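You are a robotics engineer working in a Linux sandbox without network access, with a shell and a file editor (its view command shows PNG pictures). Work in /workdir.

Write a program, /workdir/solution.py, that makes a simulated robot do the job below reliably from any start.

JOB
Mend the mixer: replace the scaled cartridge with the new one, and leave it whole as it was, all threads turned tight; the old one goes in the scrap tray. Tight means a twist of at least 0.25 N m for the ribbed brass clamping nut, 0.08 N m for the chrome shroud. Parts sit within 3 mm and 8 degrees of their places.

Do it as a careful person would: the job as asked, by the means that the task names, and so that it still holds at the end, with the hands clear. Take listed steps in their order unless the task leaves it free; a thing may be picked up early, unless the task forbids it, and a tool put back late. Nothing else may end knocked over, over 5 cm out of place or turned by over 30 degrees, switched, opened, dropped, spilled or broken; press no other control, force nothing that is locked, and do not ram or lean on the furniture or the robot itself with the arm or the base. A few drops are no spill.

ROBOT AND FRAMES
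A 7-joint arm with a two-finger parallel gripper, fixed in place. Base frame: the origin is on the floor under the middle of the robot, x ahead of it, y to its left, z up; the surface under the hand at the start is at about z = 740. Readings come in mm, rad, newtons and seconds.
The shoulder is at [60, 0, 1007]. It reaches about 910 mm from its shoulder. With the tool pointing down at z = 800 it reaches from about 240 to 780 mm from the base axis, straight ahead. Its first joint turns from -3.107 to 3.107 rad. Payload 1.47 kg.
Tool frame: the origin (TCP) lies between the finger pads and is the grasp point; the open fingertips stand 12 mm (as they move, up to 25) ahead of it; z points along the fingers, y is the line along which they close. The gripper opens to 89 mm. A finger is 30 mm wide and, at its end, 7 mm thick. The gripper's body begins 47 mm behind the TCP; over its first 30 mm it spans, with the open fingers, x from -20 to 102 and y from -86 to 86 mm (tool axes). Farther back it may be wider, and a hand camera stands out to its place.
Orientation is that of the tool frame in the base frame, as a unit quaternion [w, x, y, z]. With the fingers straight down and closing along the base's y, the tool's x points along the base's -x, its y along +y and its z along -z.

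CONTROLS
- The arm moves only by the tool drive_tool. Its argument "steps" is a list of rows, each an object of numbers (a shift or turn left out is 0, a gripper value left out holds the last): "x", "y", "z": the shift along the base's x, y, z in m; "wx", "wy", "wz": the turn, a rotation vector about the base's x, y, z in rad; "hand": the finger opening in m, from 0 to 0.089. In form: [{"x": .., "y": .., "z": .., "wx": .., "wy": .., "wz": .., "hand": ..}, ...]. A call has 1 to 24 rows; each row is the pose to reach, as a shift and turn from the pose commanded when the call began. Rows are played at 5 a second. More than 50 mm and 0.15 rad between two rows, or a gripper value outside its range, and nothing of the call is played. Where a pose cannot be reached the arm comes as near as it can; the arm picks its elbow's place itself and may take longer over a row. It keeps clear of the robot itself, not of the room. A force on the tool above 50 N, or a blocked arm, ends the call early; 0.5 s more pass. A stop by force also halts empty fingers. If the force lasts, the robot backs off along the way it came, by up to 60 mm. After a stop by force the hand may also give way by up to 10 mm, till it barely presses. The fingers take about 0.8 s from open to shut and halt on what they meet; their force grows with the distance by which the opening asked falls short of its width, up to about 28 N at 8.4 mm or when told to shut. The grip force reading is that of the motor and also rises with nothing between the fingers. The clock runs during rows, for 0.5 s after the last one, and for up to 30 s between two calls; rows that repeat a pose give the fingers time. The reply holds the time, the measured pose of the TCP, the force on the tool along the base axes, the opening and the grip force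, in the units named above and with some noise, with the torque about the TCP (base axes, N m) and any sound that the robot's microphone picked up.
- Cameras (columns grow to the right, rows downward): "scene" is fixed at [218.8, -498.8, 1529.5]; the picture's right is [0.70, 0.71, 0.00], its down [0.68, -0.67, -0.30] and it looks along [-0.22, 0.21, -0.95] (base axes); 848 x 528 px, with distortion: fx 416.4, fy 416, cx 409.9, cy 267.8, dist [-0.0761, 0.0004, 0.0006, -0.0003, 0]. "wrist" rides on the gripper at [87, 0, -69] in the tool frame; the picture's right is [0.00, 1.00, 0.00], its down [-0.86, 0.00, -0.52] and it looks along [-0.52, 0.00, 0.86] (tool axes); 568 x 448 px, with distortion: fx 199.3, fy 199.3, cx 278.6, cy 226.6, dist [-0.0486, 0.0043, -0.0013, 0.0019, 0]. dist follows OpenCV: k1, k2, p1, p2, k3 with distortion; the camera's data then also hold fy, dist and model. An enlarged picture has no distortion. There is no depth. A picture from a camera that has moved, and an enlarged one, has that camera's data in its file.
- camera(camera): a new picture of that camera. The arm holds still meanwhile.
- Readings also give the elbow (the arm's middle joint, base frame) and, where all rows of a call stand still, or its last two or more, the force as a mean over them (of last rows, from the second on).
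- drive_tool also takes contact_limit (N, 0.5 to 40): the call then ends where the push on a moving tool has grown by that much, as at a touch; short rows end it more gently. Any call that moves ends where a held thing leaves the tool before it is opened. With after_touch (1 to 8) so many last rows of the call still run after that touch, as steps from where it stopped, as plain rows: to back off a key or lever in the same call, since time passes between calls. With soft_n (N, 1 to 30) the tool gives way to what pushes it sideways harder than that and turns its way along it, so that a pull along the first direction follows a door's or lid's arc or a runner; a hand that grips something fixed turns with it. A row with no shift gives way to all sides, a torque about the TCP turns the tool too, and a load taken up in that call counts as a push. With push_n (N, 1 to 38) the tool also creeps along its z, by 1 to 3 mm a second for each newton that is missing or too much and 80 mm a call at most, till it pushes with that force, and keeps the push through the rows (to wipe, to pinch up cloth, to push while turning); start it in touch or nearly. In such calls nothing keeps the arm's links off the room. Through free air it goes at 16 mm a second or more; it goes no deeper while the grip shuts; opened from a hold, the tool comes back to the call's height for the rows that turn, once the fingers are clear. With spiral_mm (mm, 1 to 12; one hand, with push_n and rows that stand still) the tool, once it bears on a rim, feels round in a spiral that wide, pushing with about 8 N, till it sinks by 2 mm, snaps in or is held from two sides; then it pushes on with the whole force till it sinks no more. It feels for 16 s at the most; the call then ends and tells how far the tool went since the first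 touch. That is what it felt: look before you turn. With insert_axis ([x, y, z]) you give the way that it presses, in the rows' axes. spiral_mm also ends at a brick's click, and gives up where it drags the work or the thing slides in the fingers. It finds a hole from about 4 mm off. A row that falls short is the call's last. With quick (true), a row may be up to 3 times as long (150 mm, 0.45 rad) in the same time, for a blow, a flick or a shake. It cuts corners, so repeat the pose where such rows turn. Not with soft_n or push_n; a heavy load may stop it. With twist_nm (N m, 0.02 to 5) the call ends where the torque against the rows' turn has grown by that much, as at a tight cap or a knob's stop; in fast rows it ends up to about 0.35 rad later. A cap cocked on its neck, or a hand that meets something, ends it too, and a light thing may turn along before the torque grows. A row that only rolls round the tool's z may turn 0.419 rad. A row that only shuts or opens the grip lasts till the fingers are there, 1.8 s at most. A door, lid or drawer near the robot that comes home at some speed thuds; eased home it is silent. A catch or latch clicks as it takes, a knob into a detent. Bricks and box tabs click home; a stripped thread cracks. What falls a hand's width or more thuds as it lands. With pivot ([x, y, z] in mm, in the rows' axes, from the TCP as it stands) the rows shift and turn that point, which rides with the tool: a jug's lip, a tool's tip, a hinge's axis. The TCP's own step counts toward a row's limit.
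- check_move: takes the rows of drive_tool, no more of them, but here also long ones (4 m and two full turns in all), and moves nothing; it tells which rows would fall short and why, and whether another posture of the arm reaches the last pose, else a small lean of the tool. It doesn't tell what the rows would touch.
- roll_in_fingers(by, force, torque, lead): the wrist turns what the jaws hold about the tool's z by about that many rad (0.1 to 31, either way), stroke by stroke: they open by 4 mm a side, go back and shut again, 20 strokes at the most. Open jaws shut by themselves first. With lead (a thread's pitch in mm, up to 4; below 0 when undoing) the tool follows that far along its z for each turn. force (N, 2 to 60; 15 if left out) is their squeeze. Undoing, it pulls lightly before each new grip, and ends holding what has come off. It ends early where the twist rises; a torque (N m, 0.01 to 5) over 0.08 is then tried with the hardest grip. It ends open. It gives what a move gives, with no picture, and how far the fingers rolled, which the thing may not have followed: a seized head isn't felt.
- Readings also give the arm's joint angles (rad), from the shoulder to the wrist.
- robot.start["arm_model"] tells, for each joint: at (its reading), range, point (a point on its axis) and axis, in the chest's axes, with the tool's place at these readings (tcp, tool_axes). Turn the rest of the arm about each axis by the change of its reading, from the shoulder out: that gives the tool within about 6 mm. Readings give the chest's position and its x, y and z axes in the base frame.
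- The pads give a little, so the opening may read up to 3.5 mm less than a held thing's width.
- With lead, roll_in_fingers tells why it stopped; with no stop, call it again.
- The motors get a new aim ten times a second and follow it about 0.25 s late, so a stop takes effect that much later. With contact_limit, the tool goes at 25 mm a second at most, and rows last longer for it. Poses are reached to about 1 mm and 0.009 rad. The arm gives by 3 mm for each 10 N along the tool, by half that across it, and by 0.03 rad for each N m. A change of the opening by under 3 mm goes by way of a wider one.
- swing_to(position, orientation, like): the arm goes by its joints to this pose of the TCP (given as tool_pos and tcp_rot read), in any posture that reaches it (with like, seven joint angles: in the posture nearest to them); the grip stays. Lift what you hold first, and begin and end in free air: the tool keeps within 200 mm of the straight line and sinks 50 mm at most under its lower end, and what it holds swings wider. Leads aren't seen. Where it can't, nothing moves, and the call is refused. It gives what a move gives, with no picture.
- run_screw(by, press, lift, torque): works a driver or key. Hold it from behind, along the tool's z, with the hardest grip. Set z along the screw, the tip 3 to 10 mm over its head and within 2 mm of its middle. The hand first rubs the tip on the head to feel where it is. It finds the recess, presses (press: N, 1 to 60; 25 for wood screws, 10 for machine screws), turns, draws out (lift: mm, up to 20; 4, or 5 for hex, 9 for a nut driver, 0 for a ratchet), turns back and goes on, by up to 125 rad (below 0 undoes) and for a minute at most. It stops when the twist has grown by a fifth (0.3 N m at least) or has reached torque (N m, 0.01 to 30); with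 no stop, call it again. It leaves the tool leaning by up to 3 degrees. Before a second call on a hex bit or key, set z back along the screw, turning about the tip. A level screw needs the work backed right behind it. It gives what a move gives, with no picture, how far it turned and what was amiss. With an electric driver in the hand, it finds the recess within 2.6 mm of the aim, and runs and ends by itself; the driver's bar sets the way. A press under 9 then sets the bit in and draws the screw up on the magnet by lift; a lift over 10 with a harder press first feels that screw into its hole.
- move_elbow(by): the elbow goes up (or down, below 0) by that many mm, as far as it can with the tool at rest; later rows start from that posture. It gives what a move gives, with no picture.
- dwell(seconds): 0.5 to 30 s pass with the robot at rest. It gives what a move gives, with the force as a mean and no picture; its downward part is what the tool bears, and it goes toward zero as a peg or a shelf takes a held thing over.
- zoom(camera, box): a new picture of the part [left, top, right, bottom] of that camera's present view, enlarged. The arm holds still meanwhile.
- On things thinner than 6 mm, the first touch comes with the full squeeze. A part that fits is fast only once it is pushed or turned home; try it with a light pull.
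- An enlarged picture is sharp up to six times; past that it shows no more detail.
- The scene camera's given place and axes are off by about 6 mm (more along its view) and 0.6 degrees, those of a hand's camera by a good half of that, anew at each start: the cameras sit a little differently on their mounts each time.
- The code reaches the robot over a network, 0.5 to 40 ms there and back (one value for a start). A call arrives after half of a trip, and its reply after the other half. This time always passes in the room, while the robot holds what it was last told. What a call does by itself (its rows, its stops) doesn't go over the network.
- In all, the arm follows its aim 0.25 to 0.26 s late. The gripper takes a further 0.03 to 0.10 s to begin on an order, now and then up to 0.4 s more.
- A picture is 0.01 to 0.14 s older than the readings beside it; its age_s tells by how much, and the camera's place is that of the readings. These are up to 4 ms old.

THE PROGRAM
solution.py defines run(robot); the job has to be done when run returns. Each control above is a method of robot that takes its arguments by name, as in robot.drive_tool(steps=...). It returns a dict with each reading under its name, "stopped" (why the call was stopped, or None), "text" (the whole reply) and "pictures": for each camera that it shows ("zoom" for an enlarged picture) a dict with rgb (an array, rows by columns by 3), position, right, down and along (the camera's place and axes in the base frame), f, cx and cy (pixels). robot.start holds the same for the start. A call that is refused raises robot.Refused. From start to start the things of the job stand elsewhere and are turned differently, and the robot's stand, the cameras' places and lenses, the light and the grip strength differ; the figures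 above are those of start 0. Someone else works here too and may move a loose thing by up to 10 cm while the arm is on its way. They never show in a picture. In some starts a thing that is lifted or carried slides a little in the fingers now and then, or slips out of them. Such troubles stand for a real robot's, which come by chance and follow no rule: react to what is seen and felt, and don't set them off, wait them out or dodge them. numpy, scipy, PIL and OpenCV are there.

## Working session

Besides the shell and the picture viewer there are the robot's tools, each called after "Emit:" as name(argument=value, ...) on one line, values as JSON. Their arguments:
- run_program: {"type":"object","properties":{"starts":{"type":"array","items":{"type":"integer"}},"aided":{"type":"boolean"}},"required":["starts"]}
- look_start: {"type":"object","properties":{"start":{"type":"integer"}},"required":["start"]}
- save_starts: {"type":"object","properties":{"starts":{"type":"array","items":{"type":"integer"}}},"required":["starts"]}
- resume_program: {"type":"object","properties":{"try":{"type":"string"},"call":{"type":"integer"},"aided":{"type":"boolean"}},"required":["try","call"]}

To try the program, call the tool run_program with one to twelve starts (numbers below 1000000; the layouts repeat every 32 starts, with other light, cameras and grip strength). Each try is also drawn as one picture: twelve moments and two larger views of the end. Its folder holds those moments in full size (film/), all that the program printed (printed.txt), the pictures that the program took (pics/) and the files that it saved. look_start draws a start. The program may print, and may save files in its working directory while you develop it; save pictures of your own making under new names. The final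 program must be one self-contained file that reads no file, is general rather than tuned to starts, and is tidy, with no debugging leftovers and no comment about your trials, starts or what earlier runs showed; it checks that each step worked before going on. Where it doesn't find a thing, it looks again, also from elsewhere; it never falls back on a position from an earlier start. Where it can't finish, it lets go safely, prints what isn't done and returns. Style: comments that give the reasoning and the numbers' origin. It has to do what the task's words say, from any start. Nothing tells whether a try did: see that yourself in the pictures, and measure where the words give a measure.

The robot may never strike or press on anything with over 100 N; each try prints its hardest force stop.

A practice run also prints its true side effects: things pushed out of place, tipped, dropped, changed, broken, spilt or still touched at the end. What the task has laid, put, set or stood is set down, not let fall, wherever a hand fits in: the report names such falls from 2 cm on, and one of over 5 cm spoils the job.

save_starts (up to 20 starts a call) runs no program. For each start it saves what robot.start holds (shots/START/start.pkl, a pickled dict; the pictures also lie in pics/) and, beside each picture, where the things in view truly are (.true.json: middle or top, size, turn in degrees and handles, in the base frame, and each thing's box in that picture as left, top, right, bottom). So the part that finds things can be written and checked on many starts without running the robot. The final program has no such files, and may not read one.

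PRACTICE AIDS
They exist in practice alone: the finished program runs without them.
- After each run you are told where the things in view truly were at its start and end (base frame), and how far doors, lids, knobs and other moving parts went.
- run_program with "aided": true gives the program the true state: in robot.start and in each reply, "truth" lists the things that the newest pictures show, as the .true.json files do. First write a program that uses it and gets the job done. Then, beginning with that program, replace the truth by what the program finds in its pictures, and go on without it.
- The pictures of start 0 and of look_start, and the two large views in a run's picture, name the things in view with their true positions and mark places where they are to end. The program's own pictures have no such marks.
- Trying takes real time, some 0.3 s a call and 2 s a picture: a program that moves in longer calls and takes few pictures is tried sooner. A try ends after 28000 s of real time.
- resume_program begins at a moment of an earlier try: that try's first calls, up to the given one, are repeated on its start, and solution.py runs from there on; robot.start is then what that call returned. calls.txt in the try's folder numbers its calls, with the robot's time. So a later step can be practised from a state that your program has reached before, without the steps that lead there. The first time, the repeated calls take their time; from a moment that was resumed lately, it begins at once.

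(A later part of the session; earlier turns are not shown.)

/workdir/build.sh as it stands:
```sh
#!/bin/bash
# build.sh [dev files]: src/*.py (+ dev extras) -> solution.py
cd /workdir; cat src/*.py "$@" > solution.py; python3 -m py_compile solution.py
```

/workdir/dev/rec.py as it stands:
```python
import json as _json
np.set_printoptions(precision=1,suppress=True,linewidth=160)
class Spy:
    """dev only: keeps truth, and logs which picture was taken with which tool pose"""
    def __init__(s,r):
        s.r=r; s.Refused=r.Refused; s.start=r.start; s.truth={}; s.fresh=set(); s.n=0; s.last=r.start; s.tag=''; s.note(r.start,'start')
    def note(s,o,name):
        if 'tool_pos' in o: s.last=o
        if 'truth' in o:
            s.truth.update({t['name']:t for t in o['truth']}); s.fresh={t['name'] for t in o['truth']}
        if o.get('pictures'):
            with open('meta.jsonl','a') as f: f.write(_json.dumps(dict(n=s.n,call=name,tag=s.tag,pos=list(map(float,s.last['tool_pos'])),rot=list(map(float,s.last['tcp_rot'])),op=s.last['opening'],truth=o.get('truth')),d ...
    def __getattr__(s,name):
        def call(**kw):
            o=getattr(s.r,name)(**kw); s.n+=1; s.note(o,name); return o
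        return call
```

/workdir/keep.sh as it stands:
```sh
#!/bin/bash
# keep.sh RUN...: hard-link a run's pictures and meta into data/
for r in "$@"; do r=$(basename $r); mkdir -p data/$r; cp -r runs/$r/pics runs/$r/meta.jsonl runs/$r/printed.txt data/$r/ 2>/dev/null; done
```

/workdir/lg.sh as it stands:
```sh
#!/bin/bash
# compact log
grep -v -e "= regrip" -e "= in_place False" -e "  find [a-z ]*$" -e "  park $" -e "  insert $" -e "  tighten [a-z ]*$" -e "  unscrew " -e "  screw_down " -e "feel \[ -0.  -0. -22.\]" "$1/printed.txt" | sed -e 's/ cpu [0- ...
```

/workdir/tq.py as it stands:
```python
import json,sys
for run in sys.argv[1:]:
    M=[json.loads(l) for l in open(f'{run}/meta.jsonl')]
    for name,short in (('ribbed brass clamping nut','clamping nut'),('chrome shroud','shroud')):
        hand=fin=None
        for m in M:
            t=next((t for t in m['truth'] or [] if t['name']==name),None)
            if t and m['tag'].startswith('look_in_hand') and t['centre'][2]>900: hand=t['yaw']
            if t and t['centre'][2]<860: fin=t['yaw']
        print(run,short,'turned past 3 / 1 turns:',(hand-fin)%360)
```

Emit:
run_program(starts=[27,1,5,28,29,30,31], aided=true)

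```text
start 27: the program ran to its end; ended at 894 s after 389 calls; force stops 0; side effects: none; picture: runs/034_start27/film.png
truly, at the start (base frame, mm): new cartridge middle [509.0, 307.0, 776.0], turned -131.0 degrees; chrome mixer lever middle [615.0, 330.0, 891.0], turned -90.0 degrees; chrome shroud middle [615.0, 300.0, 847.0], turned -90.0 degrees; scrap top [704.0, 153.0, 744.0], turned 179.0 degrees
truly, at the end (base frame, mm): chrome mixer lever middle [614.0, 329.0, 891.0], turned -89.0 degrees; chrome shroud middle [615.0, 300.0, 847.0], turned 86.0 degrees; scaled cartridge middle [703.0, 153.0, 780.0], turned -15.0 degrees; scrap top [704.0, 153.0, 744.0], turned 179.0 degrees; scrap tray middle [704.0, 153.0, 757.0], turned 179.0 degrees
 -2.50 went -2.32 Tz 0.03 F [-0.6  2.4  2.3] 
 727.3 #331      turn -2.50 went -2.31 Tz -0.01 F [-1.5  2.7  3.4] 
 734.5 #334      = regrip op 53.5 F [0.6 0.1 0.2] cpu 0.0
 738.8 #335      turn -2.50 went -2.32 Tz 0.03 F [-2.9 -1.9  3. ] 
 742.1 #336      turn -2.50 went -1.68 Tz -0.13 F [0.9 0.1 0.6] stopped in row 14: the torque grew by th
 742.1 #336      tighten shroud
 743.2 #337        turn -0.04 went -0.02 Tz 0.15 F [ 0.2 -0.1  0.5] 
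 744.3 #338        turn -0.04 went -0.04 Tz 0.14 F [ 0.2 -0.1  0.3] 
 745.4 #339        turn -0.04 went -0.03 Tz 0.13 F [0.2 0.3 0.3] 
 746.5 #340        turn -0.04 went -0.03 Tz 0.24 F [ 0.4 -0.1 -0.2] 
 747.7 #341        turn -0.04 went -0.03 Tz 0.23 F [0.8 1.8 0.1] 
 747.7 #341      = tighten True cpu 0.0
 750.5 #343  put_on shroud False
 750.5 #343    find shroud
 758.1 #347      = look_on_mixer shroud 0.74 [615.  300.3 820.5] yaw 89.8 tilt 0.0 | err [0.  0.3 0.8] ttilt 0 cpu 2.3
 758.1 #347    = in_place True cpu 0.0
 758.1 #347  put_on lever True
 758.1 #347    find lever
 773.1 #353      = look_on_table lever 0.68 [486.5 403.  740. ] yaw 131.9 tilt 0.0 | err [0.4 0.3 0. ] ttilt 0 dyaw -1.1 cpu 21.3
 773.1 #353    = in_place False cpu 0.0
 807.7 #357    = pick op 43.9 tool [486.9 403.  766. ] tilt 0 roll -1.38 cpu 0.2
 812.2 #358    insert 
 816.6 #361      = look_in_hand 0.55 grip [-1.6 -0.2 29.7] [615.9 296.6 908.1] yaw 91.0 tilt 6.1 | err [ 0.5 -3.6  0.1] ttilt 0 dyaw 0.0 cpu 1.0
 828.8 #369      feel [ -0.   -0.  -15.9] -> True went [ 0.7  0.4 -1.1] F [-0.5 -1.  -0.1]
 837.9 #370      rest {'push_n': 10, 'spiral_mm': 3} went [  0.   -2.6 -12.6] F [ 0.5 -1.   5.8] stopped in row 3: it sank and bears again, or is held from two sides; the comman | clock: 837.9
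 839.0 #371      rest {'push_n': 15} went [ 0.3 -0.1 -0.4] F [-3.1 -2.1  9.3]  | clock: 839.0
 839.0 #371    = insert [615.1 298.5 872.6] yaw 90.9 tilt 3.0 | err [ 0.5 -2.8 -1. ] ttilt 2 dyaw -0.1 cpu 1.2
 842.3 #373  put_on lever False
 842.3 #373    find lever
 854.4 #379      = look_on_mixer lever 0.69 [614.5 299.3 875.4] yaw 90.0 tilt 0.6 | err [ 0.5 -0.9  0.1] ttilt 3 dyaw -1.0 cpu 7.6
 854.4 #379    = in_place True cpu 0.0
 854.4 #379  scrap scaled cartridge True
 854.4 #379    find scaled cartridge
 874.4 #386      = look_on_table scaled cartridge 0.73 [703.3 154.2 744.7] yaw -105.1 tilt 0.5 | err [0.1 0.1 0.2] ttilt 0 dyaw -0.1 cpu 12.4
 891.0 #388    = find_tray [701.9 153.1] true [704.0, 153.0, 744.0] cpu 0.6
The mixer is mended.
 893.7 #389  end

start 1: the program ran to its end; ended at 910 s after 386 calls; force stops 0; side effects: none; picture: runs/034_start1/film.png
truly, at the start (base frame, mm): new cartridge middle [561.0, 423.0, 776.0], turned -116.0 degrees; chrome mixer lever middle [450.0, 491.0, 891.0], turned -45.0 degrees; chrome shroud middle [470.0, 470.0, 847.0], turned -45.0 degrees; scrap top [668.0, 313.0, 744.0], turned -58.0 degrees
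truly, at the end (base frame, mm): chrome mixer lever middle [451.0, 491.0, 891.0], turned -47.0 degrees; chrome shroud middle [470.0, 470.0, 847.0], turned 117.0 degrees; scaled cartridge middle [669.0, 313.0, 780.0], turned -157.0 degrees; scrap top [668.0, 313.0, 744.0], turned -58.0 degrees; scrap tray middle [668.0, 313.0, 757.0], turned -58.0 degrees
 turn -2.50 went -1.67 Tz -0.15 F [-0.7  0.4  0.3] stopped in row 14: the torque grew by th
 759.9 #332      tighten shroud
 761.0 #333        turn -0.04 went -0.02 Tz 0.15 F [-0.5  0.5  0.2] 
 762.1 #334        turn -0.04 went -0.03 Tz 0.15 F [-1.1 -0.4  2.1] 
 763.3 #335        turn -0.04 went -0.04 Tz 0.13 F [0.1 0.6 0.6] 
 764.5 #336        turn -0.04 went -0.03 Tz 0.19 F [2.6 2.2 0.2] 
 765.6 #337        turn -0.04 went -0.03 Tz 0.52 F [ 0.1 -1.   2.1] 
 765.6 #337      = tighten True cpu 0.0
 768.5 #339  put_on shroud False
 768.5 #339    find shroud
 776.3 #343      = look_on_mixer shroud 0.71 [470.2 470.2 819.9] yaw 135.1 tilt 0.0 | err [0.2 0.2 0.3] ttilt 0 cpu 2.6
 776.3 #343    = in_place True cpu 0.0
 776.3 #343  put_on lever True
 776.3 #343    find lever
 792.9 #350      = look_on_table lever 0.53 [363.1 364.1 740. ] yaw 140.2 tilt 0.0 | err [ 0.2 -0.6  0. ] ttilt 0 dyaw 0.2 cpu 20.8
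 792.9 #350    = in_place False cpu 0.0
 821.9 #354    = pick op 43.7 tool [362.7 364.3 765.6] tilt 0 roll 1.56 cpu 0.1
 826.5 #355    insert 
 830.7 #358      = look_in_hand 0.58 grip [ 0.4 -0.1 25.6] [469.3 471.2 909.5] yaw 134.9 tilt 0.2 | err [ 0.2 -0.5  0.6] ttilt 0 dyaw -0.1 cpu 0.7
 841.4 #365      feel [-0. -0. -8.] -> True went [ 0.8 -0.4 -7.2] F [-0.  -0.5  1.9]
 849.1 #366      rest {'push_n': 10, 'spiral_mm': 3} went [  0.8  -0.1 -13.1] F [ 1.9 -1.1  5.4] stopped in row 3: it sank and bears again, or is held from two sides; the comman | clock: 849.1
 850.3 #367      rest {'push_n': 15} went [ 0.2  0.3 -0.1] F [-2.5 -3.7  9.3]  | clock: 850.3
 850.3 #367    = insert [471.4 470.5 876.4] yaw 134.0 tilt 1.5 | err [ 1.3 -0.3  0.6] ttilt 1 dyaw 0.0 cpu 0.8
 853.6 #369  put_on lever False
 853.6 #369    find lever
 864.9 #375      = look_on_mixer lever 0.66 [471.4 470.  874.9] yaw 132.7 tilt 0.4 | err [ 0.9  0.1 -0.3] ttilt 3 dyaw -0.3 cpu 7.4
 864.9 #375    = in_place True cpu 0.0
 864.9 #375  scrap scaled cartridge True
 864.9 #375    find scaled cartridge
 873.1 #376        swing [0.49, 0.61, 0.52, 1.33, -0.31, 1.28, -1.83] -> [0.7, 0.56, 0.22, 1.34, -0.13, 1.26, -1.93] moved 0.4 
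 885.1 #382      = look_on_table scaled cartridge 0.55 [669.3 312.1 744.2] yaw 95.6 tilt 1.2 | err [ 0.4 -0.1 -0.2] ttilt 0 dyaw -17.4 cpu 16.5
 902.4 #383      swing [0.77, 0.96, -0.58, 1.02, 0.48, 1.28, 1.79] -> [0.63, 0.9, -0.28, 1.03, 0.23, 1.24, 1.9] moved 0.4 
 907.1 #385    = find_tray [668.2 314.1] true [668.0, 313.0, 744.0] cpu 0.6
The mixer is mended.
 910.2 #386  end

start 5: the program ran to its end; ended at 887 s after 378 calls; force stops 0; side effects: none; picture: runs/034_start5/film.png
truly, at the start (base frame, mm): new cartridge middle [452.0, 411.0, 776.0], turned 107.0 degrees; chrome mixer lever middle [565.0, 479.0, 891.0], turned -90.0 degrees; chrome shroud middle [565.0, 450.0, 847.0], turned -90.0 degrees; scrap top [603.0, 209.0, 744.0], turned -127.0 degrees
truly, at the end (base frame, mm): chrome mixer lever middle [566.0, 480.0, 891.0], turned -91.0 degrees; chrome shroud middle [565.0, 450.0, 847.0], turned -118.0 degrees; scaled cartridge middle [602.0, 210.0, 780.0], turned 159.0 degrees; scrap top [603.0, 209.0, 744.0], turned -127.0 degrees; scrap tray middle [603.0, 209.0, 757.0], turned -127.0 degrees
rque grew by th
 740.7 #323      tighten shroud
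 741.8 #324        turn -0.04 went -0.02 Tz 0.09 F [0.5 0.7 0.1] 
 743.0 #325        turn -0.04 went -0.03 Tz 0.11 F [0.1 0.  0.5] 
 744.1 #326        turn -0.04 went -0.04 Tz 0.15 F [ 0.1 -0.  -0.2] 
 745.2 #327        turn -0.04 went -0.03 Tz 0.12 F [ 0.4 -0.4  0.1] 
 746.4 #328        turn -0.04 went -0.03 Tz 0.12 F [-0.1 -0.1  0.1] 
 747.5 #329        turn -0.04 went -0.02 Tz 0.49 F [-0.5  0.2 -0.1] 
 747.5 #329      = tighten True cpu 0.0
 750.6 #331  put_on shroud False
 750.6 #331    find shroud
 758.1 #335      = look_on_mixer shroud 0.74 [564.8 450.3 820. ] yaw 90.0 tilt 0.0 | err [-0.2  0.3  0.3] ttilt 0 cpu 2.4
 758.1 #335    = in_place True cpu 0.0
 758.1 #335  put_on lever True
 758.1 #335    find lever
 774.0 #342      = look_on_table lever 0.65 [454.3 311.8 740. ] yaw -53.1 tilt 0.0 | err [-0.5  1.   0. ] ttilt 0 dyaw -1.1 cpu 21.5
 774.0 #342    = in_place False cpu 0.0
 803.8 #346    = pick op 43.9 tool [454.9 312.1 765.5] tilt 0 roll 1.58 cpu 0.1
 808.4 #347    insert 
 816.4 #351      = look_in_hand 0.62 grip [-0.1 -0.1 27.1] [563.6 449.1 908.3] yaw 90.0 tilt 0.3 | err [-0.3 -0.4 -1.6] ttilt 0 dyaw -0.0 cpu 0.7
 825.9 #357      feel [ -0.   -0.  -16.3] -> True went [ 0.1  0.2 -0.1] F [ 1.  -0.1  0.1]
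 828.6 #358      rest {'push_n': 10, 'spiral_mm': 3} went [  0.1   0.2 -12.4] F [ 0.4 -1.9  2.9] stopped in row 3: it sank and bears again, or is held from two sides; the comman | clock: 828.6
 829.8 #359      rest {'push_n': 15} went [ 0.1  0.  -0.1] F [-3.2 -4.   9.4]  | clock: 829.8
 829.8 #359    = insert [565.2 450.3 874.7] yaw 90.0 tilt 0.7 | err [ 0.1 -1.2 -1.1] ttilt 0 dyaw -0.0 cpu 0.9
 833.5 #361  put_on lever False
 833.5 #361    find lever
 837.9 #364        swing [0.51, 0.87, 0.48, 0.87, -0.36, 1.46, -1.86] -> [0.64, 0.84, 0.18, 0.88, -0.12, 1.44, -1.95] moved 0.2 
 847.2 #368      = look_on_mixer lever 0.69 [565.  450.5 875.2] yaw 88.7 tilt 0.2 | err [-0.3 -0.9  0.1] ttilt 3 dyaw -0.3 cpu 7.8
 847.2 #368    = in_place True cpu 0.0
 847.2 #368  scrap scaled cartridge True
 847.2 #368    find scaled cartridge
 855.8 #369        swing [0.94, 0.86, -0.45, 0.89, 0.34, 1.45, 1.86] -> [0.8, 0.83, -0.15, 0.89, 0.11, 1.43, 1.96] moved 0.3 
 867.8 #375      = look_on_table scaled cartridge 0.68 [602.2 208.7 744.5] yaw 68.6 tilt 0.6 | err [0.5 0.3 0. ] ttilt 0 dyaw -0.4 cpu 12.4
 884.5 #377    = find_tray [603.8 210.1] true [603.0, 209.0, 744.0] cpu 0.6
The mixer is mended.
 887.3 #378  end

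start 28: the program ran to its end; ended at 907 s after 387 calls; force stops 0; side effects: none; picture: runs/034_start28/film.png
truly, at the start (base frame, mm): new cartridge middle [374.0, -403.0, 776.0], turned 13.0 degrees; chrome mixer lever middle [479.0, -565.0, 891.0], turned -180.0 degrees; chrome shroud middle [450.0, -565.0, 847.0], turned 180.0 degrees; scrap top [251.0, -634.0, 744.0], turned 2.0 degrees
truly, at the end (base frame, mm): chrome mixer lever middle [480.0, -566.0, 891.0], turned 179.0 degrees; chrome shroud middle [450.0, -565.0, 847.0], turned -17.0 degrees; scaled cartridge middle [248.0, -638.0, 780.0], turned -108.0 degrees; scrap top [251.0, -634.0, 744.0], turned 2.0 degrees; scrap tray middle [251.0, -634.0, 757.0], turned 2.0 degrees
[0.3 0.5 3.5] 
 748.7 #328      = regrip op 54.0 F [-0.1  0.  -0.1] cpu 0.0
 753.1 #329      turn -2.50 went -2.36 Tz 0.03 F [-1.3 -3.   1.4] 
 756.3 #330      turn -2.50 went -1.68 Tz -0.20 F [ 0.2 -0.2  0.8] stopped in row 14: the torque grew by th
 756.3 #330      tighten shroud
 757.5 #331        turn -0.04 went -0.02 Tz 0.17 F [-0.7 -0.6  0.7] 
 758.6 #332        turn -0.04 went -0.03 Tz 0.15 F [-1.3  2.2  0.9] 
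 759.7 #333        turn -0.04 went -0.03 Tz 0.13 F [-0.3  0.2  0.1] 
 760.9 #334        turn -0.04 went -0.03 Tz 0.17 F [-1.3  2.6  2. ] 
 762.0 #335        turn -0.04 went -0.03 Tz 0.41 F [-1.7  0.   0.6] 
 762.0 #335      = tighten True cpu 0.0
 764.9 #337  put_on shroud False
 764.9 #337    find shroud
 772.4 #341      = look_on_mixer shroud 0.72 [ 450. -565.  820.] yaw 0.1 tilt 0.0 | err [-0.   0.   0.3] ttilt 0 cpu 2.4
 772.4 #341    = in_place True cpu 0.0
 772.4 #341  put_on lever True
 772.4 #341    find lever
 779.3 #343        swing [-1.22, 0.48, 0.53, 1.6, -0.26, 1.14, -1.84] -> [-0.94, 0.43, 0.18, 1.6, -0.08, 1.12, -1.95] moved 0.2 
 790.1 #349      = look_on_table lever 0.71 [ 468.8 -416.3  740. ] yaw 45.0 tilt 0.0 | err [-1.  -0.1 -0. ] ttilt 0 dyaw 0.0 cpu 21.4
 790.1 #349    = in_place False cpu 0.0
 812.1 #350      swing [-0.35, 0.55, -0.54, 1.69, 0.32, 0.99, 1.8] -> [-0.55, 0.5, -0.28, 1.7, 0.16, 0.96, 1.9] moved 0.4 
 829.4 #357    = pick op 43.6 tool [ 469.2 -415.3  766.8] tilt 0 roll -1.40 cpu 0.2
 834.0 #358    insert 
 838.4 #361      = look_in_hand 0.59 grip [-1.   0.1 27.9] [ 448.6 -562.1  909.3] yaw -0.2 tilt 0.2 | err [ 0.2 -0.2 -0.7] ttilt 0 dyaw -0.2 cpu 0.7
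 851.0 #369      feel [ -0.   -0.  -16.3] -> True went [  0.3   0.3 -11.6] F [ 0.1 -1.1 -1.4]
 852.2 #370      rest {'push_n': 15} went [ 0.5 -0.4 -0.5] F [-1.3  1.9  7.4]  | clock: 852.2
 852.2 #370    = insert [ 450.9 -566.   875.2] yaw -0.2 tilt 0.9 | err [ 0.3  0.1 -0.6] ttilt 1 dyaw -0.2 cpu 0.8
 855.1 #372  put_on lever False
 855.1 #372    find lever
 867.5 #378      = look_on_mixer lever 0.70 [ 449.8 -565.7  875.7] yaw -0.4 tilt 0.0 | err [-1.6  0.1  0.7] ttilt 3 dyaw 0.6 cpu 8.0
 867.5 #378    = in_place True cpu 0.0
 867.5 #378  scrap scaled cartridge True
 867.5 #378    find scaled cartridge
 887.0 #384      = look_on_table scaled cartridge 0.70 [ 249.8 -638.5  744.2] yaw 162.1 tilt 0.3 | err [ 0.4  0.1 -0.3] ttilt 0 dyaw 0.1 cpu 13.0
 904.4 #386    = find_tray [ 251.9 -634. ] true [251.0, -634.0, 744.0] cpu 0.6
The mixer is mended.
 907.1 #387  end

start 29: the program ran to its end; ended at 924 s after 390 calls; force stops 0; side effects: none; picture: runs/034_start29/film.png
truly, at the start (base frame, mm): new cartridge middle [435.0, 211.0, 776.0], turned -111.0 degrees; chrome mixer lever middle [565.0, 479.0, 891.0], turned -90.0 degrees; chrome shroud middle [565.0, 450.0, 847.0], turned -90.0 degrees; scrap top [706.0, 184.0, 744.0], turned -131.0 degrees
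truly, at the end (base frame, mm): chrome mixer lever middle [565.0, 479.0, 891.0], turned -90.0 degrees; chrome shroud middle [565.0, 450.0, 847.0], turned 71.0 degrees; scaled cartridge middle [704.0, 182.0, 780.0], turned -27.0 degrees; scrap top [706.0, 184.0, 744.0], turned -131.0 degrees; scrap tray middle [706.0, 184.0, 757.0], turned -131.0 degrees
.7 822.9] yaw 90.1 tilt 0.3 | err [0.8 0.5 0.2] ttilt 0 cpu 1.1
 750.5 #332    screw_down shroud
 754.8 #334      = regrip op 53.8 F [-0.2 -0.1 -0. ] cpu 0.0
 759.1 #335      turn -2.50 went -2.34 Tz 0.00 F [2.6 2.2 2.5] 
 763.4 #336      turn -2.50 went -2.33 Tz -0.03 F [-0.6  0.4  2.5] 
 770.3 #339      = regrip op 54.0 F [-0.   0.2  0.1] cpu 0.0
 774.6 #340      turn -2.50 went -2.35 Tz 0.00 F [-1.6 -2.2  1.1] 
 777.9 #341      turn -2.50 went -1.69 Tz -0.07 F [ 1.2 -0.2  0.2] stopped in row 14: the torque grew by th
 777.9 #341      tighten shroud
 779.0 #342        turn -0.04 went -0.02 Tz 0.11 F [0.  0.2 0.7] 
 780.1 #343        turn -0.04 went -0.03 Tz 0.16 F [0.4 0.2 0.2] 
 781.2 #344        turn -0.04 went -0.03 Tz 0.15 F [-0.4 -0.   0.2] 
 782.3 #345        turn -0.04 went -0.03 Tz 0.12 F [ 0.2  0.2 -0. ] 
 783.4 #346        turn -0.04 went -0.02 Tz 0.39 F [ 0.1 -0.3 -0.1] 
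 783.4 #346      = tighten True cpu 0.0
 786.3 #348  put_on shroud False
 786.3 #348    find shroud
 794.0 #352      = look_on_mixer shroud 0.71 [565.  449.9 819.9] yaw 90.0 tilt 0.0 | err [-0.  -0.1  0.3] ttilt 0 cpu 2.5
 794.0 #352    = in_place True cpu 0.0
 794.0 #352  put_on lever True
 794.0 #352    find lever
 810.4 #359      = look_on_table lever 0.70 [415.3 450.9 740. ] yaw 142.5 tilt 0.0 | err [-0.4 -0.6 -0. ] ttilt 0 dyaw 0.5 cpu 21.3
 810.4 #359    = in_place False cpu 0.0
 846.0 #364    = pick op 43.5 tool [415.2 450.7 766.5] tilt 0 roll -1.40 cpu 0.2
 850.6 #365    insert 
 855.1 #368      = look_in_hand 0.59 grip [ 0.1 -0.1 27.6] [565.1 450.2 910.5] yaw 89.2 tilt 0.3 | err [-0.4 -0.2 -0.4] ttilt 0 dyaw 0.2 cpu 0.7
 863.3 #372      feel [ -0.   -0.  -16.8] -> True went [  0.4   0.  -12.5] F [-0.6 -0.3  1.6]
 864.4 #373      rest {'push_n': 15} went [ 0.5  0.4 -0.1] F [-3.3 -2.9  8.8]  | clock: 864.4
 864.4 #373    = insert [565.6 450.3 875.2] yaw 89.7 tilt 0.5 | err [ 0.6 -0.2 -0.6] ttilt 1 dyaw -0.3 cpu 0.9
 867.7 #375  put_on lever False
 867.7 #375    find lever
 880.2 #381      = look_on_mixer lever 0.68 [565.3 449.8 875.1] yaw 89.3 tilt 0.0 | err [ 0.6 -0.6  0.2] ttilt 3 dyaw -0.7 cpu 7.8
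 880.2 #381    = in_place True cpu 0.0
 880.2 #381  scrap scaled cartridge True
 880.2 #381    find scaled cartridge
 899.8 #387      = look_on_table scaled cartridge 0.61 [704.4 182.6 744.2] yaw 146.3 tilt 1.1 | err [-1.2  2.  -0.3] ttilt 0 dyaw -96.7 cpu 16.6
 920.7 #389    = find_tray [706.1 182.9] true [706.0, 184.0, 744.0] cpu 0.6
The mixer is mended.
 923.8 #390  end

start 30: the program ran to its end; ended at 951 s after 411 calls; force stops 0; side effects: none; picture: runs/034_start30/film.png
truly, at the start (base frame, mm): new cartridge middle [475.0, 202.0, 776.0], turned -167.0 degrees; chrome mixer lever middle [565.0, 429.0, 891.0], turned -90.0 degrees; chrome shroud middle [565.0, 400.0, 847.0], turned -90.0 degrees; scrap top [645.0, 138.0, 744.0], turned -57.0 degrees
truly, at the end (base frame, mm): chrome mixer lever middle [565.0, 429.0, 891.0], turned -91.0 degrees; chrome shroud middle [565.0, 400.0, 847.0], turned 68.0 degrees; scaled cartridge middle [646.0, 139.0, 780.0], turned 155.0 degrees; scrap top [645.0, 138.0, 744.0], turned -57.0 degrees; scrap tray middle [645.0, 138.0, 757.0], turned -57.0 degrees
rque grew by th
 798.1 #354      tighten shroud
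 799.2 #355        turn -0.04 went -0.02 Tz 0.12 F [-0.2  0.5  0.4] 
 800.3 #356        turn -0.04 went -0.03 Tz 0.13 F [-1.3  0.6  0.5] 
 801.5 #357        turn -0.04 went -0.03 Tz 0.14 F [-2.3  0.9  0.2] 
 802.6 #358        turn -0.04 went -0.03 Tz 0.15 F [-2.5  0.8  0.2] 
 803.7 #359        turn -0.04 went -0.03 Tz 0.19 F [-1.3  1.1  0.5] 
 804.9 #360        turn -0.04 went -0.02 Tz 0.54 F [-0.2  0.8  0.4] 
 804.9 #360      = tighten True cpu 0.0
 807.7 #362  put_on shroud False
 807.7 #362    find shroud
 815.2 #366      = look_on_mixer shroud 0.68 [564.9 400.3 820.2] yaw 90.3 tilt 0.0 | err [-0.1  0.3  0.6] ttilt 0 cpu 2.3
 815.2 #366    = in_place True cpu 0.0
 815.2 #366  put_on lever True
 815.2 #366    find lever
 821.9 #368        swing [0.3, 0.3, 0.61, 1.84, -0.2, 1.06, -1.86] -> [0.56, 0.27, 0.32, 1.84, -0.1, 1.05, -1.93] moved 0.5 
 832.5 #374      = look_on_table lever 0.64 [414.9 398.6 740. ] yaw 138.2 tilt 0.0 | err [-0.4 -0.3 -0. ] ttilt 0 dyaw 0.2 cpu 20.3
 832.5 #374    = in_place False cpu 0.0
 867.3 #379    = pick op 43.7 tool [414.4 398.5 766.3] tilt 0 roll -1.45 cpu 0.2
 871.9 #380    insert 
 876.2 #383      = look_in_hand 0.60 grip [-0.3 -0.1 27.6] [565.5 401.2 909. ] yaw 90.5 tilt 0.1 | err [-0.7 -0.1 -1. ] ttilt 0 dyaw 0.5 cpu 0.7
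 887.9 #391      feel [ -0.   -0.  -17.2] -> True went [-0.6  0.  -1.3] F [-0.6 -0.6 -1. ]
 894.8 #392      rest {'push_n': 10, 'spiral_mm': 3} went [ -0.8  -0.9 -11.7] F [-1.1 -0.8  5.3] stopped in row 3: it sank and bears again, or is held from two sides; the comman | clock: 894.8
 896.0 #393      rest {'push_n': 15} went [ 0.4  0.3 -0.1] F [-2.6 -1.8  8.8]  | clock: 896.0
 896.0 #393    = insert [564.9 400.2 875.1] yaw 89.5 tilt 1.8 | err [-0.1 -0.6 -1.2] ttilt 2 dyaw 0.5 cpu 0.9
 898.8 #395  put_on lever False
 898.8 #395    find lever
 911.4 #401      = look_on_mixer lever 0.67 [564.9 398.7 875.7] yaw 89.9 tilt 0.4 | err [-0.1 -1.6  0.5] ttilt 3 dyaw 0.9 cpu 8.3
 911.4 #401    = in_place True cpu 0.0
 911.4 #401  scrap scaled cartridge True
 911.4 #401    find scaled cartridge
 923.3 #404        swing [0.66, 0.61, -0.54, 1.6, 0.35, 1.03, 1.79] -> [0.48, 0.56, -0.3, 1.61, 0.19, 1.0, 1.89] moved 0.6 
 932.6 #408      = look_on_table scaled cartridge 0.73 [645.  137.8 744.2] yaw 64.2 tilt 0.2 | err [-0.3  0.  -0.3] ttilt 0 dyaw -0.8 cpu 11.3
 948.1 #410    = find_tray [645.8 139.1] true [645.0, 138.0, 744.0] cpu 0.6
The mixer is mended.
 951.0 #411  end

start 31: the program ran to its end; ended at 877 s after 372 calls; force stops 0; side effects: none; picture: runs/034_start31/film.png
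truly, at the start (base frame, mm): new cartridge middle [555.0, 195.0, 776.0], turned -90.0 degrees; chrome mixer lever middle [565.0, 329.0, 891.0], turned -90.0 degrees; chrome shroud middle [565.0, 300.0, 847.0], turned -90.0 degrees; scrap top [661.0, 5.0, 744.0], turned -86.0 degrees
truly, at the end (base frame, mm): chrome mixer lever middle [565.0, 329.0, 891.0], turned -91.0 degrees; chrome shroud middle [565.0, 300.0, 847.0], turned 72.0 degrees; scaled cartridge middle [661.0, 2.0, 780.0], turned -30.0 degrees; scrap top [661.0, 5.0, 744.0], turned -86.0 degrees; scrap tray middle [661.0, 5.0, 757.0], turned -86.0 degrees
u 0.0
 723.0 #319  put_on shroud False
 723.0 #319    find shroud
 724.0 #320        swing [1.29, 0.66, -1.01, 1.55, 0.58, 1.26, 1.96] -> [1.13, 0.55, -0.77, 1.56, 0.4, 1.2, 2.06] moved 1.0 
 725.1 #321        swing [1.13, 0.55, -0.77, 1.56, 0.4, 1.2, 2.06] -> [0.94, 0.48, -0.51, 1.57, 0.25, 1.16, 2.15] moved 1.1 
 726.2 #322        swing [0.94, 0.48, -0.51, 1.57, 0.25, 1.16, 2.15] -> [0.67, 0.44, -0.17, 1.57, 0.08, 1.14, 2.26] moved 0.6 
 734.3 #326      = look_on_mixer shroud 0.69 [565.  300.2 819.9] yaw 90.0 tilt 0.0 | err [-0.   0.2  0.3] ttilt 0 cpu 2.3
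 734.3 #326    = in_place True cpu 0.0
 734.3 #326  put_on lever True
 734.3 #326    find lever
 741.0 #328        swing [0.18, 0.04, 0.53, 2.13, -0.03, 0.97, -1.98] -> [0.51, 0.04, 0.2, 2.13, -0.01, 0.97, -2.0] moved 0.5 
 751.7 #334      = look_on_table lever 0.67 [415.8 302.6 740. ] yaw 131.0 tilt 0.0 | err [ 0.   0.2 -0. ] ttilt 0 dyaw 1.0 cpu 22.2
 751.7 #334    = in_place False cpu 0.0
 787.2 #338    = pick op 43.7 tool [415.7 302.  765.9] tilt 0 roll -1.50 cpu 0.2
 791.8 #339    insert 
 795.9 #342      = look_in_hand 0.62 grip [ 0.3  0.1 26.7] [563.8 300.5 910.7] yaw 89.1 tilt 0.2 | err [ 0.2  0.2 -0.4] ttilt 0 dyaw 0.1 cpu 0.9
 809.5 #351      feel [-0. -0. -8.] -> True went [-0.4  0.2 -9. ] F [ 0.   1.9 -0.8]
 817.2 #352      rest {'push_n': 10, 'spiral_mm': 3} went [-0.2 -0.4 -9.9] F [-0.3  0.7  6. ] stopped in row 3: it sank and bears again, or is held from two sides; the comman | clock: 817.2
 818.3 #353      rest {'push_n': 15} went [ 0.3  0.2 -0.1] F [-4.6 -2.7 10.2]  | clock: 818.3
 818.3 #353    = insert [565.3 300.7 875.4] yaw 89.5 tilt 1.1 | err [ 0.3  0.  -0.2] ttilt 1 dyaw 0.5 cpu 1.0
 821.6 #355  put_on lever False
 821.6 #355    find lever
 833.8 #361      = look_on_mixer lever 0.66 [564.8 299.5 875.3] yaw 88.7 tilt 0.4 | err [ 0.4 -1.1  0.5] ttilt 3 dyaw -0.3 cpu 8.6
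 833.8 #361    = in_place True cpu 0.0
 833.8 #361  scrap scaled cartridge True
 833.8 #361    find scaled cartridge
 846.3 #364        swing [0.38, 0.6, -0.47, 1.59, 0.3, 1.03, 1.83] -> [0.14, 0.56, -0.16, 1.59, 0.09, 1.0, 1.95] moved 0.5 
 855.6 #368      = look_on_table scaled cartridge 0.74 [661.    3.1 744.2] yaw -119.6 tilt 0.3 | err [-0.6 -0.2 -0.3] ttilt 0 dyaw 0.4 cpu 12.4
 868.7 #369      swing [-0.43, 0.62, 0.55, 1.6, -0.37, 1.03, -1.78] -> [-0.22, 0.56, 0.29, 1.6, -0.18, 1.0, -1.89] moved 0.2 
 873.3 #371    = find_tray [661.    6.1] true [661.0, 5.0, 744.0] cpu 0.6
The mixer is mended.
 876.6 #372  end
```

```bash
cd /workdir; ./keep.sh runs/034_*; for r in runs/034_*; do echo "== $r"; python3 tq.py $r; grep -E "SLIP|REFUSED|TEXT|^[a-zS]" $r/printed.txt | cut -c1-170; done
```

```text
== runs/034_start1
runs/034_start1 clamping nut turned past 3 / 1 turns: 15.0
runs/034_start1 shroud turned past 3 / 1 turns: 181.0
== runs/034_start27
runs/034_start27 clamping nut turned past 3 / 1 turns: 13.0
runs/034_start27 shroud turned past 3 / 1 turns: 181.0
== runs/034_start28
runs/034_start28 clamping nut turned past 3 / 1 turns: 13.0
runs/034_start28 shroud turned past 3 / 1 turns: 180.0
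 400.3 #167      TEXT ['out of reach, approached as far as the arm can: row 1 (row 1: the arm is stretched; short by 5.0 mm and 0.0 rad)'] from [ 453.2 -563.   973. ] at 
== runs/034_start29
runs/034_start29 clamping nut turned past 3 / 1 turns: 13.0
runs/034_start29 shroud turned past 3 / 1 turns: 178.0
slip washer: the fingers do not hold the slip washer
== runs/034_start30
runs/034_start30 clamping nut turned past 3 / 1 turns: 13.0
runs/034_start30 shroud turned past 3 / 1 turns: 181.0
 372.2 #158      SLIP new cartridge from [475.9 199.7 888.7] at [538.3 321.1 941.1] the part slipped out of the fingers
new cartridge: the part slipped out of the fingers
== runs/034_start31
runs/034_start31 clamping nut turned past 3 / 1 turns: 15.0
runs/034_start31 shroud turned past 3 / 1 turns: 181.0
== runs/034_start5
runs/034_start5 clamping nut turned past 3 / 1 turns: 12.0
runs/034_start5 shroud turned past 3 / 1 turns: 181.0
```

View /workdir/runs/034_start27/film.png

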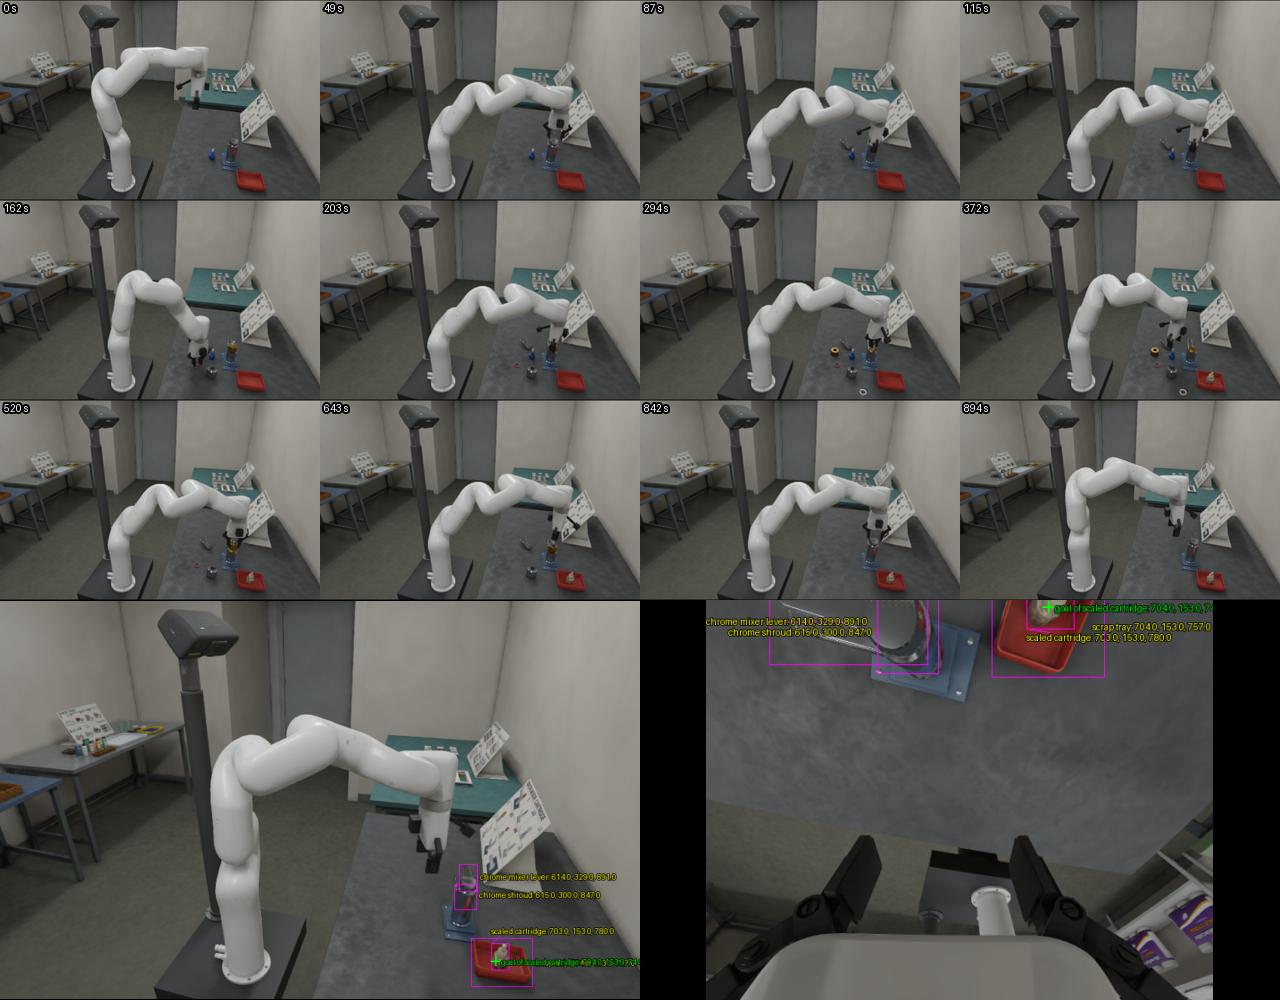

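```bash
cd /workdir; ./lg.sh runs/034_start29 200 | grep -B6 -A12 "do not hold"; echo ....; ./lg.sh runs/034_start30 200 | grep -B3 -A22 "SLIP"
```

```text
 397.1 #169 = insert [565.9 450.2 820.8] yaw 179.8 tilt 0.0 | err [0.4 0.3 0.3] ttilt 0 dyaw -0.2
 400.3 #171 put_on new cartridge False
 411.1 #177 = look_on_mixer new cartridge 0.75 [565.4 450.3 820.2] yaw -179.9 tilt 0.0 | err [-0.1 0.3 -0.3] ttilt 0 dyaw 0.1
 411.1 #177 = in_place True
 411.1 #177 put_on slip washer True
 422.4 #181 = look_on_table slip washer 0.91 [555.5 189.1 740.] yaw -110.9 tilt 0.0 | err [0.5 0.1 0.7] ttilt 0
slip washer: the fingers do not hold the slip washer
 434.0 #185 free_hand 
 439.6 #187 put_on slip washer False
 445.8 #191 = look_on_table slip washer 0.00 [580.1 159.3 757.2] yaw -121.3 tilt 90.0 | err [-16.5 36.6 15.2] ttilt 0
 451.4 #194 swing [0.84, 0.22, -0.53, 1.76, 0.12, 1.19, 1.91] -> [0.52, 0.2, -0.17, 1.76, 0.04, 1.19, 1.97] moved 0.5 
 460.6 #198 = candidates [array([597., 126.])]
 469.3 #202 = look_on_table slip washer 0.98 [598.5 124.9 740.] yaw -110.9 tilt 0.0 | err [0.5 -0.1 0.7] ttilt 0
 483.4 #207 = pick op 34.4 tool [598.2 125.1 766.1] tilt 0 roll 2.10
 489.0 #209 swing [0.7, 0.46, -0.53, 1.85, 0.29, 0.92, 2.17] -> [0.44, 0.41, -0.24, 1.86, 0.12, 0.89, 2.28] moved 0.3 
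 498.7 #213 = look_in_hand 0.75 grip [0.1 -0. 26.2] [565.9 450.5 909.9] yaw 90.0 tilt 0.1 | err [-0.1 -0.5 -0.4] ttilt 0
 510.7 #220 feel [-0. -0. -18.3] -> True went [0. 0. -14.5] F [-1.1 0. 0.5]
 510.7 #220 = insert [565.1 450.1 853.8] yaw 90.0 tilt 0.1 | err [0.1 0.1 -0.5] ttilt 0
 513.3 #222 put_on slip washer False
....
 333.0 #147 put_on new cartridge True
 347.2 #153 = look_on_table new cartridge 0.77 [475.4 200. 740.] yaw 103.5 tilt 0.0 | err [0. -0.5 -0.5] ttilt 0 dyaw 0.5
 365.4 #156 = pick op 23.9 tool [475.4 200.5 800.7] tilt 0 roll -1.50
 372.2 #158 SLIP new cartridge from [475.9 199.7 888.7] at [538.3 321.1 941.1] the part slipped out of the fingers
new cartridge: the part slipped out of the fingers
 372.2 #158 free_hand 
 375.5 #160 put_on new cartridge False
 386.3 #166 = candidates [array([504., 245.])]
 404.9 #174 = look_on_table new cartridge 0.77 [504.9 245.5 740.] yaw 130.2 tilt 0.0 | err [-0.1 0.6 -0.5] ttilt 0 dyaw 0.2
 422.8 #178 = pick op 24.0 tool [505.4 245. 800.4] tilt 0 roll -2.08
 430.1 #181 = look_in_hand 0.69 grip [0.8 0.2 59.4] [565.4 400. 912.7] yaw -179.5 tilt 0.1 | err [-0. -0.1 0.2] ttilt 0 dyaw 0.5
 442.6 #187 feel [-0. -0. -21.] -> True went [0.1 0.1 -15.3] F [0.4 1.8 -1.8]
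 443.7 #188 rest {'push_n': 15} went [0.7 0.4 -0.6] F [-2.9 -1.6 9.3] | clock: 443.7
 443.7 #188 = insert [565.3 400.2 821.1] yaw -179.6 tilt 0.3 | err [-0.4 0.1 0.6] ttilt 0 dyaw 1.4
 446.8 #190 put_on new cartridge False
 458.7 #196 = look_on_mixer new cartridge 0.72 [565.2 399.9 820.1] yaw -179.8 tilt 0.0 | err [-0.3 -0.1 -0.4] ttilt 0 dyaw 1.2
 458.7 #196 = in_place True
 458.7 #196 put_on slip washer True
 463.5 #197 swing [1.08, 0.73, -0.64, 1.24, 0.43, 1.3, 1.78] -> [0.87, 0.66, -0.3, 1.25, 0.19, 1.25, 1.9] moved 0.3 
 472.5 #202 = look_on_table slip washer 0.95 [315.2 258.7 740.] yaw 112.2 tilt 0.0 | err [0.2 -0.3 0.7] ttilt 0
 483.7 #206 = pick op 33.9 tool [315.5 258.9 765.6] tilt 0 roll -0.57
 493.8 #210 = look_in_hand 0.72 grip [-0.2 -0. 25.8] [565.1 399.9 909.5] yaw 90.4 tilt 0.4 | err [0.1 -0.1 0.2] ttilt 0
 509.2 #220 feel [-0. -0. -19.1] -> True went [0.3 0.2 -15.3] F [-0.1 0.1 -0.4]
 509.2 #220 = insert [564.1 399.9 853.8] yaw 90.4 tilt 0.2 | err [0.1 -0.1 -0.5] ttilt 0
 512.1 #222 put_on slip washer False
 518.7 #226 = look_on_mixer slip washer 0.87 [564.1 399.8 854.2] yaw 90.3 tilt 0.0 | err [0.1 -0.2 0.9] ttilt 0
```

```bash
cd /workdir; ./build.sh dev/rec.py dev/log.py dev/drop.py
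```

```text
(no output)
```

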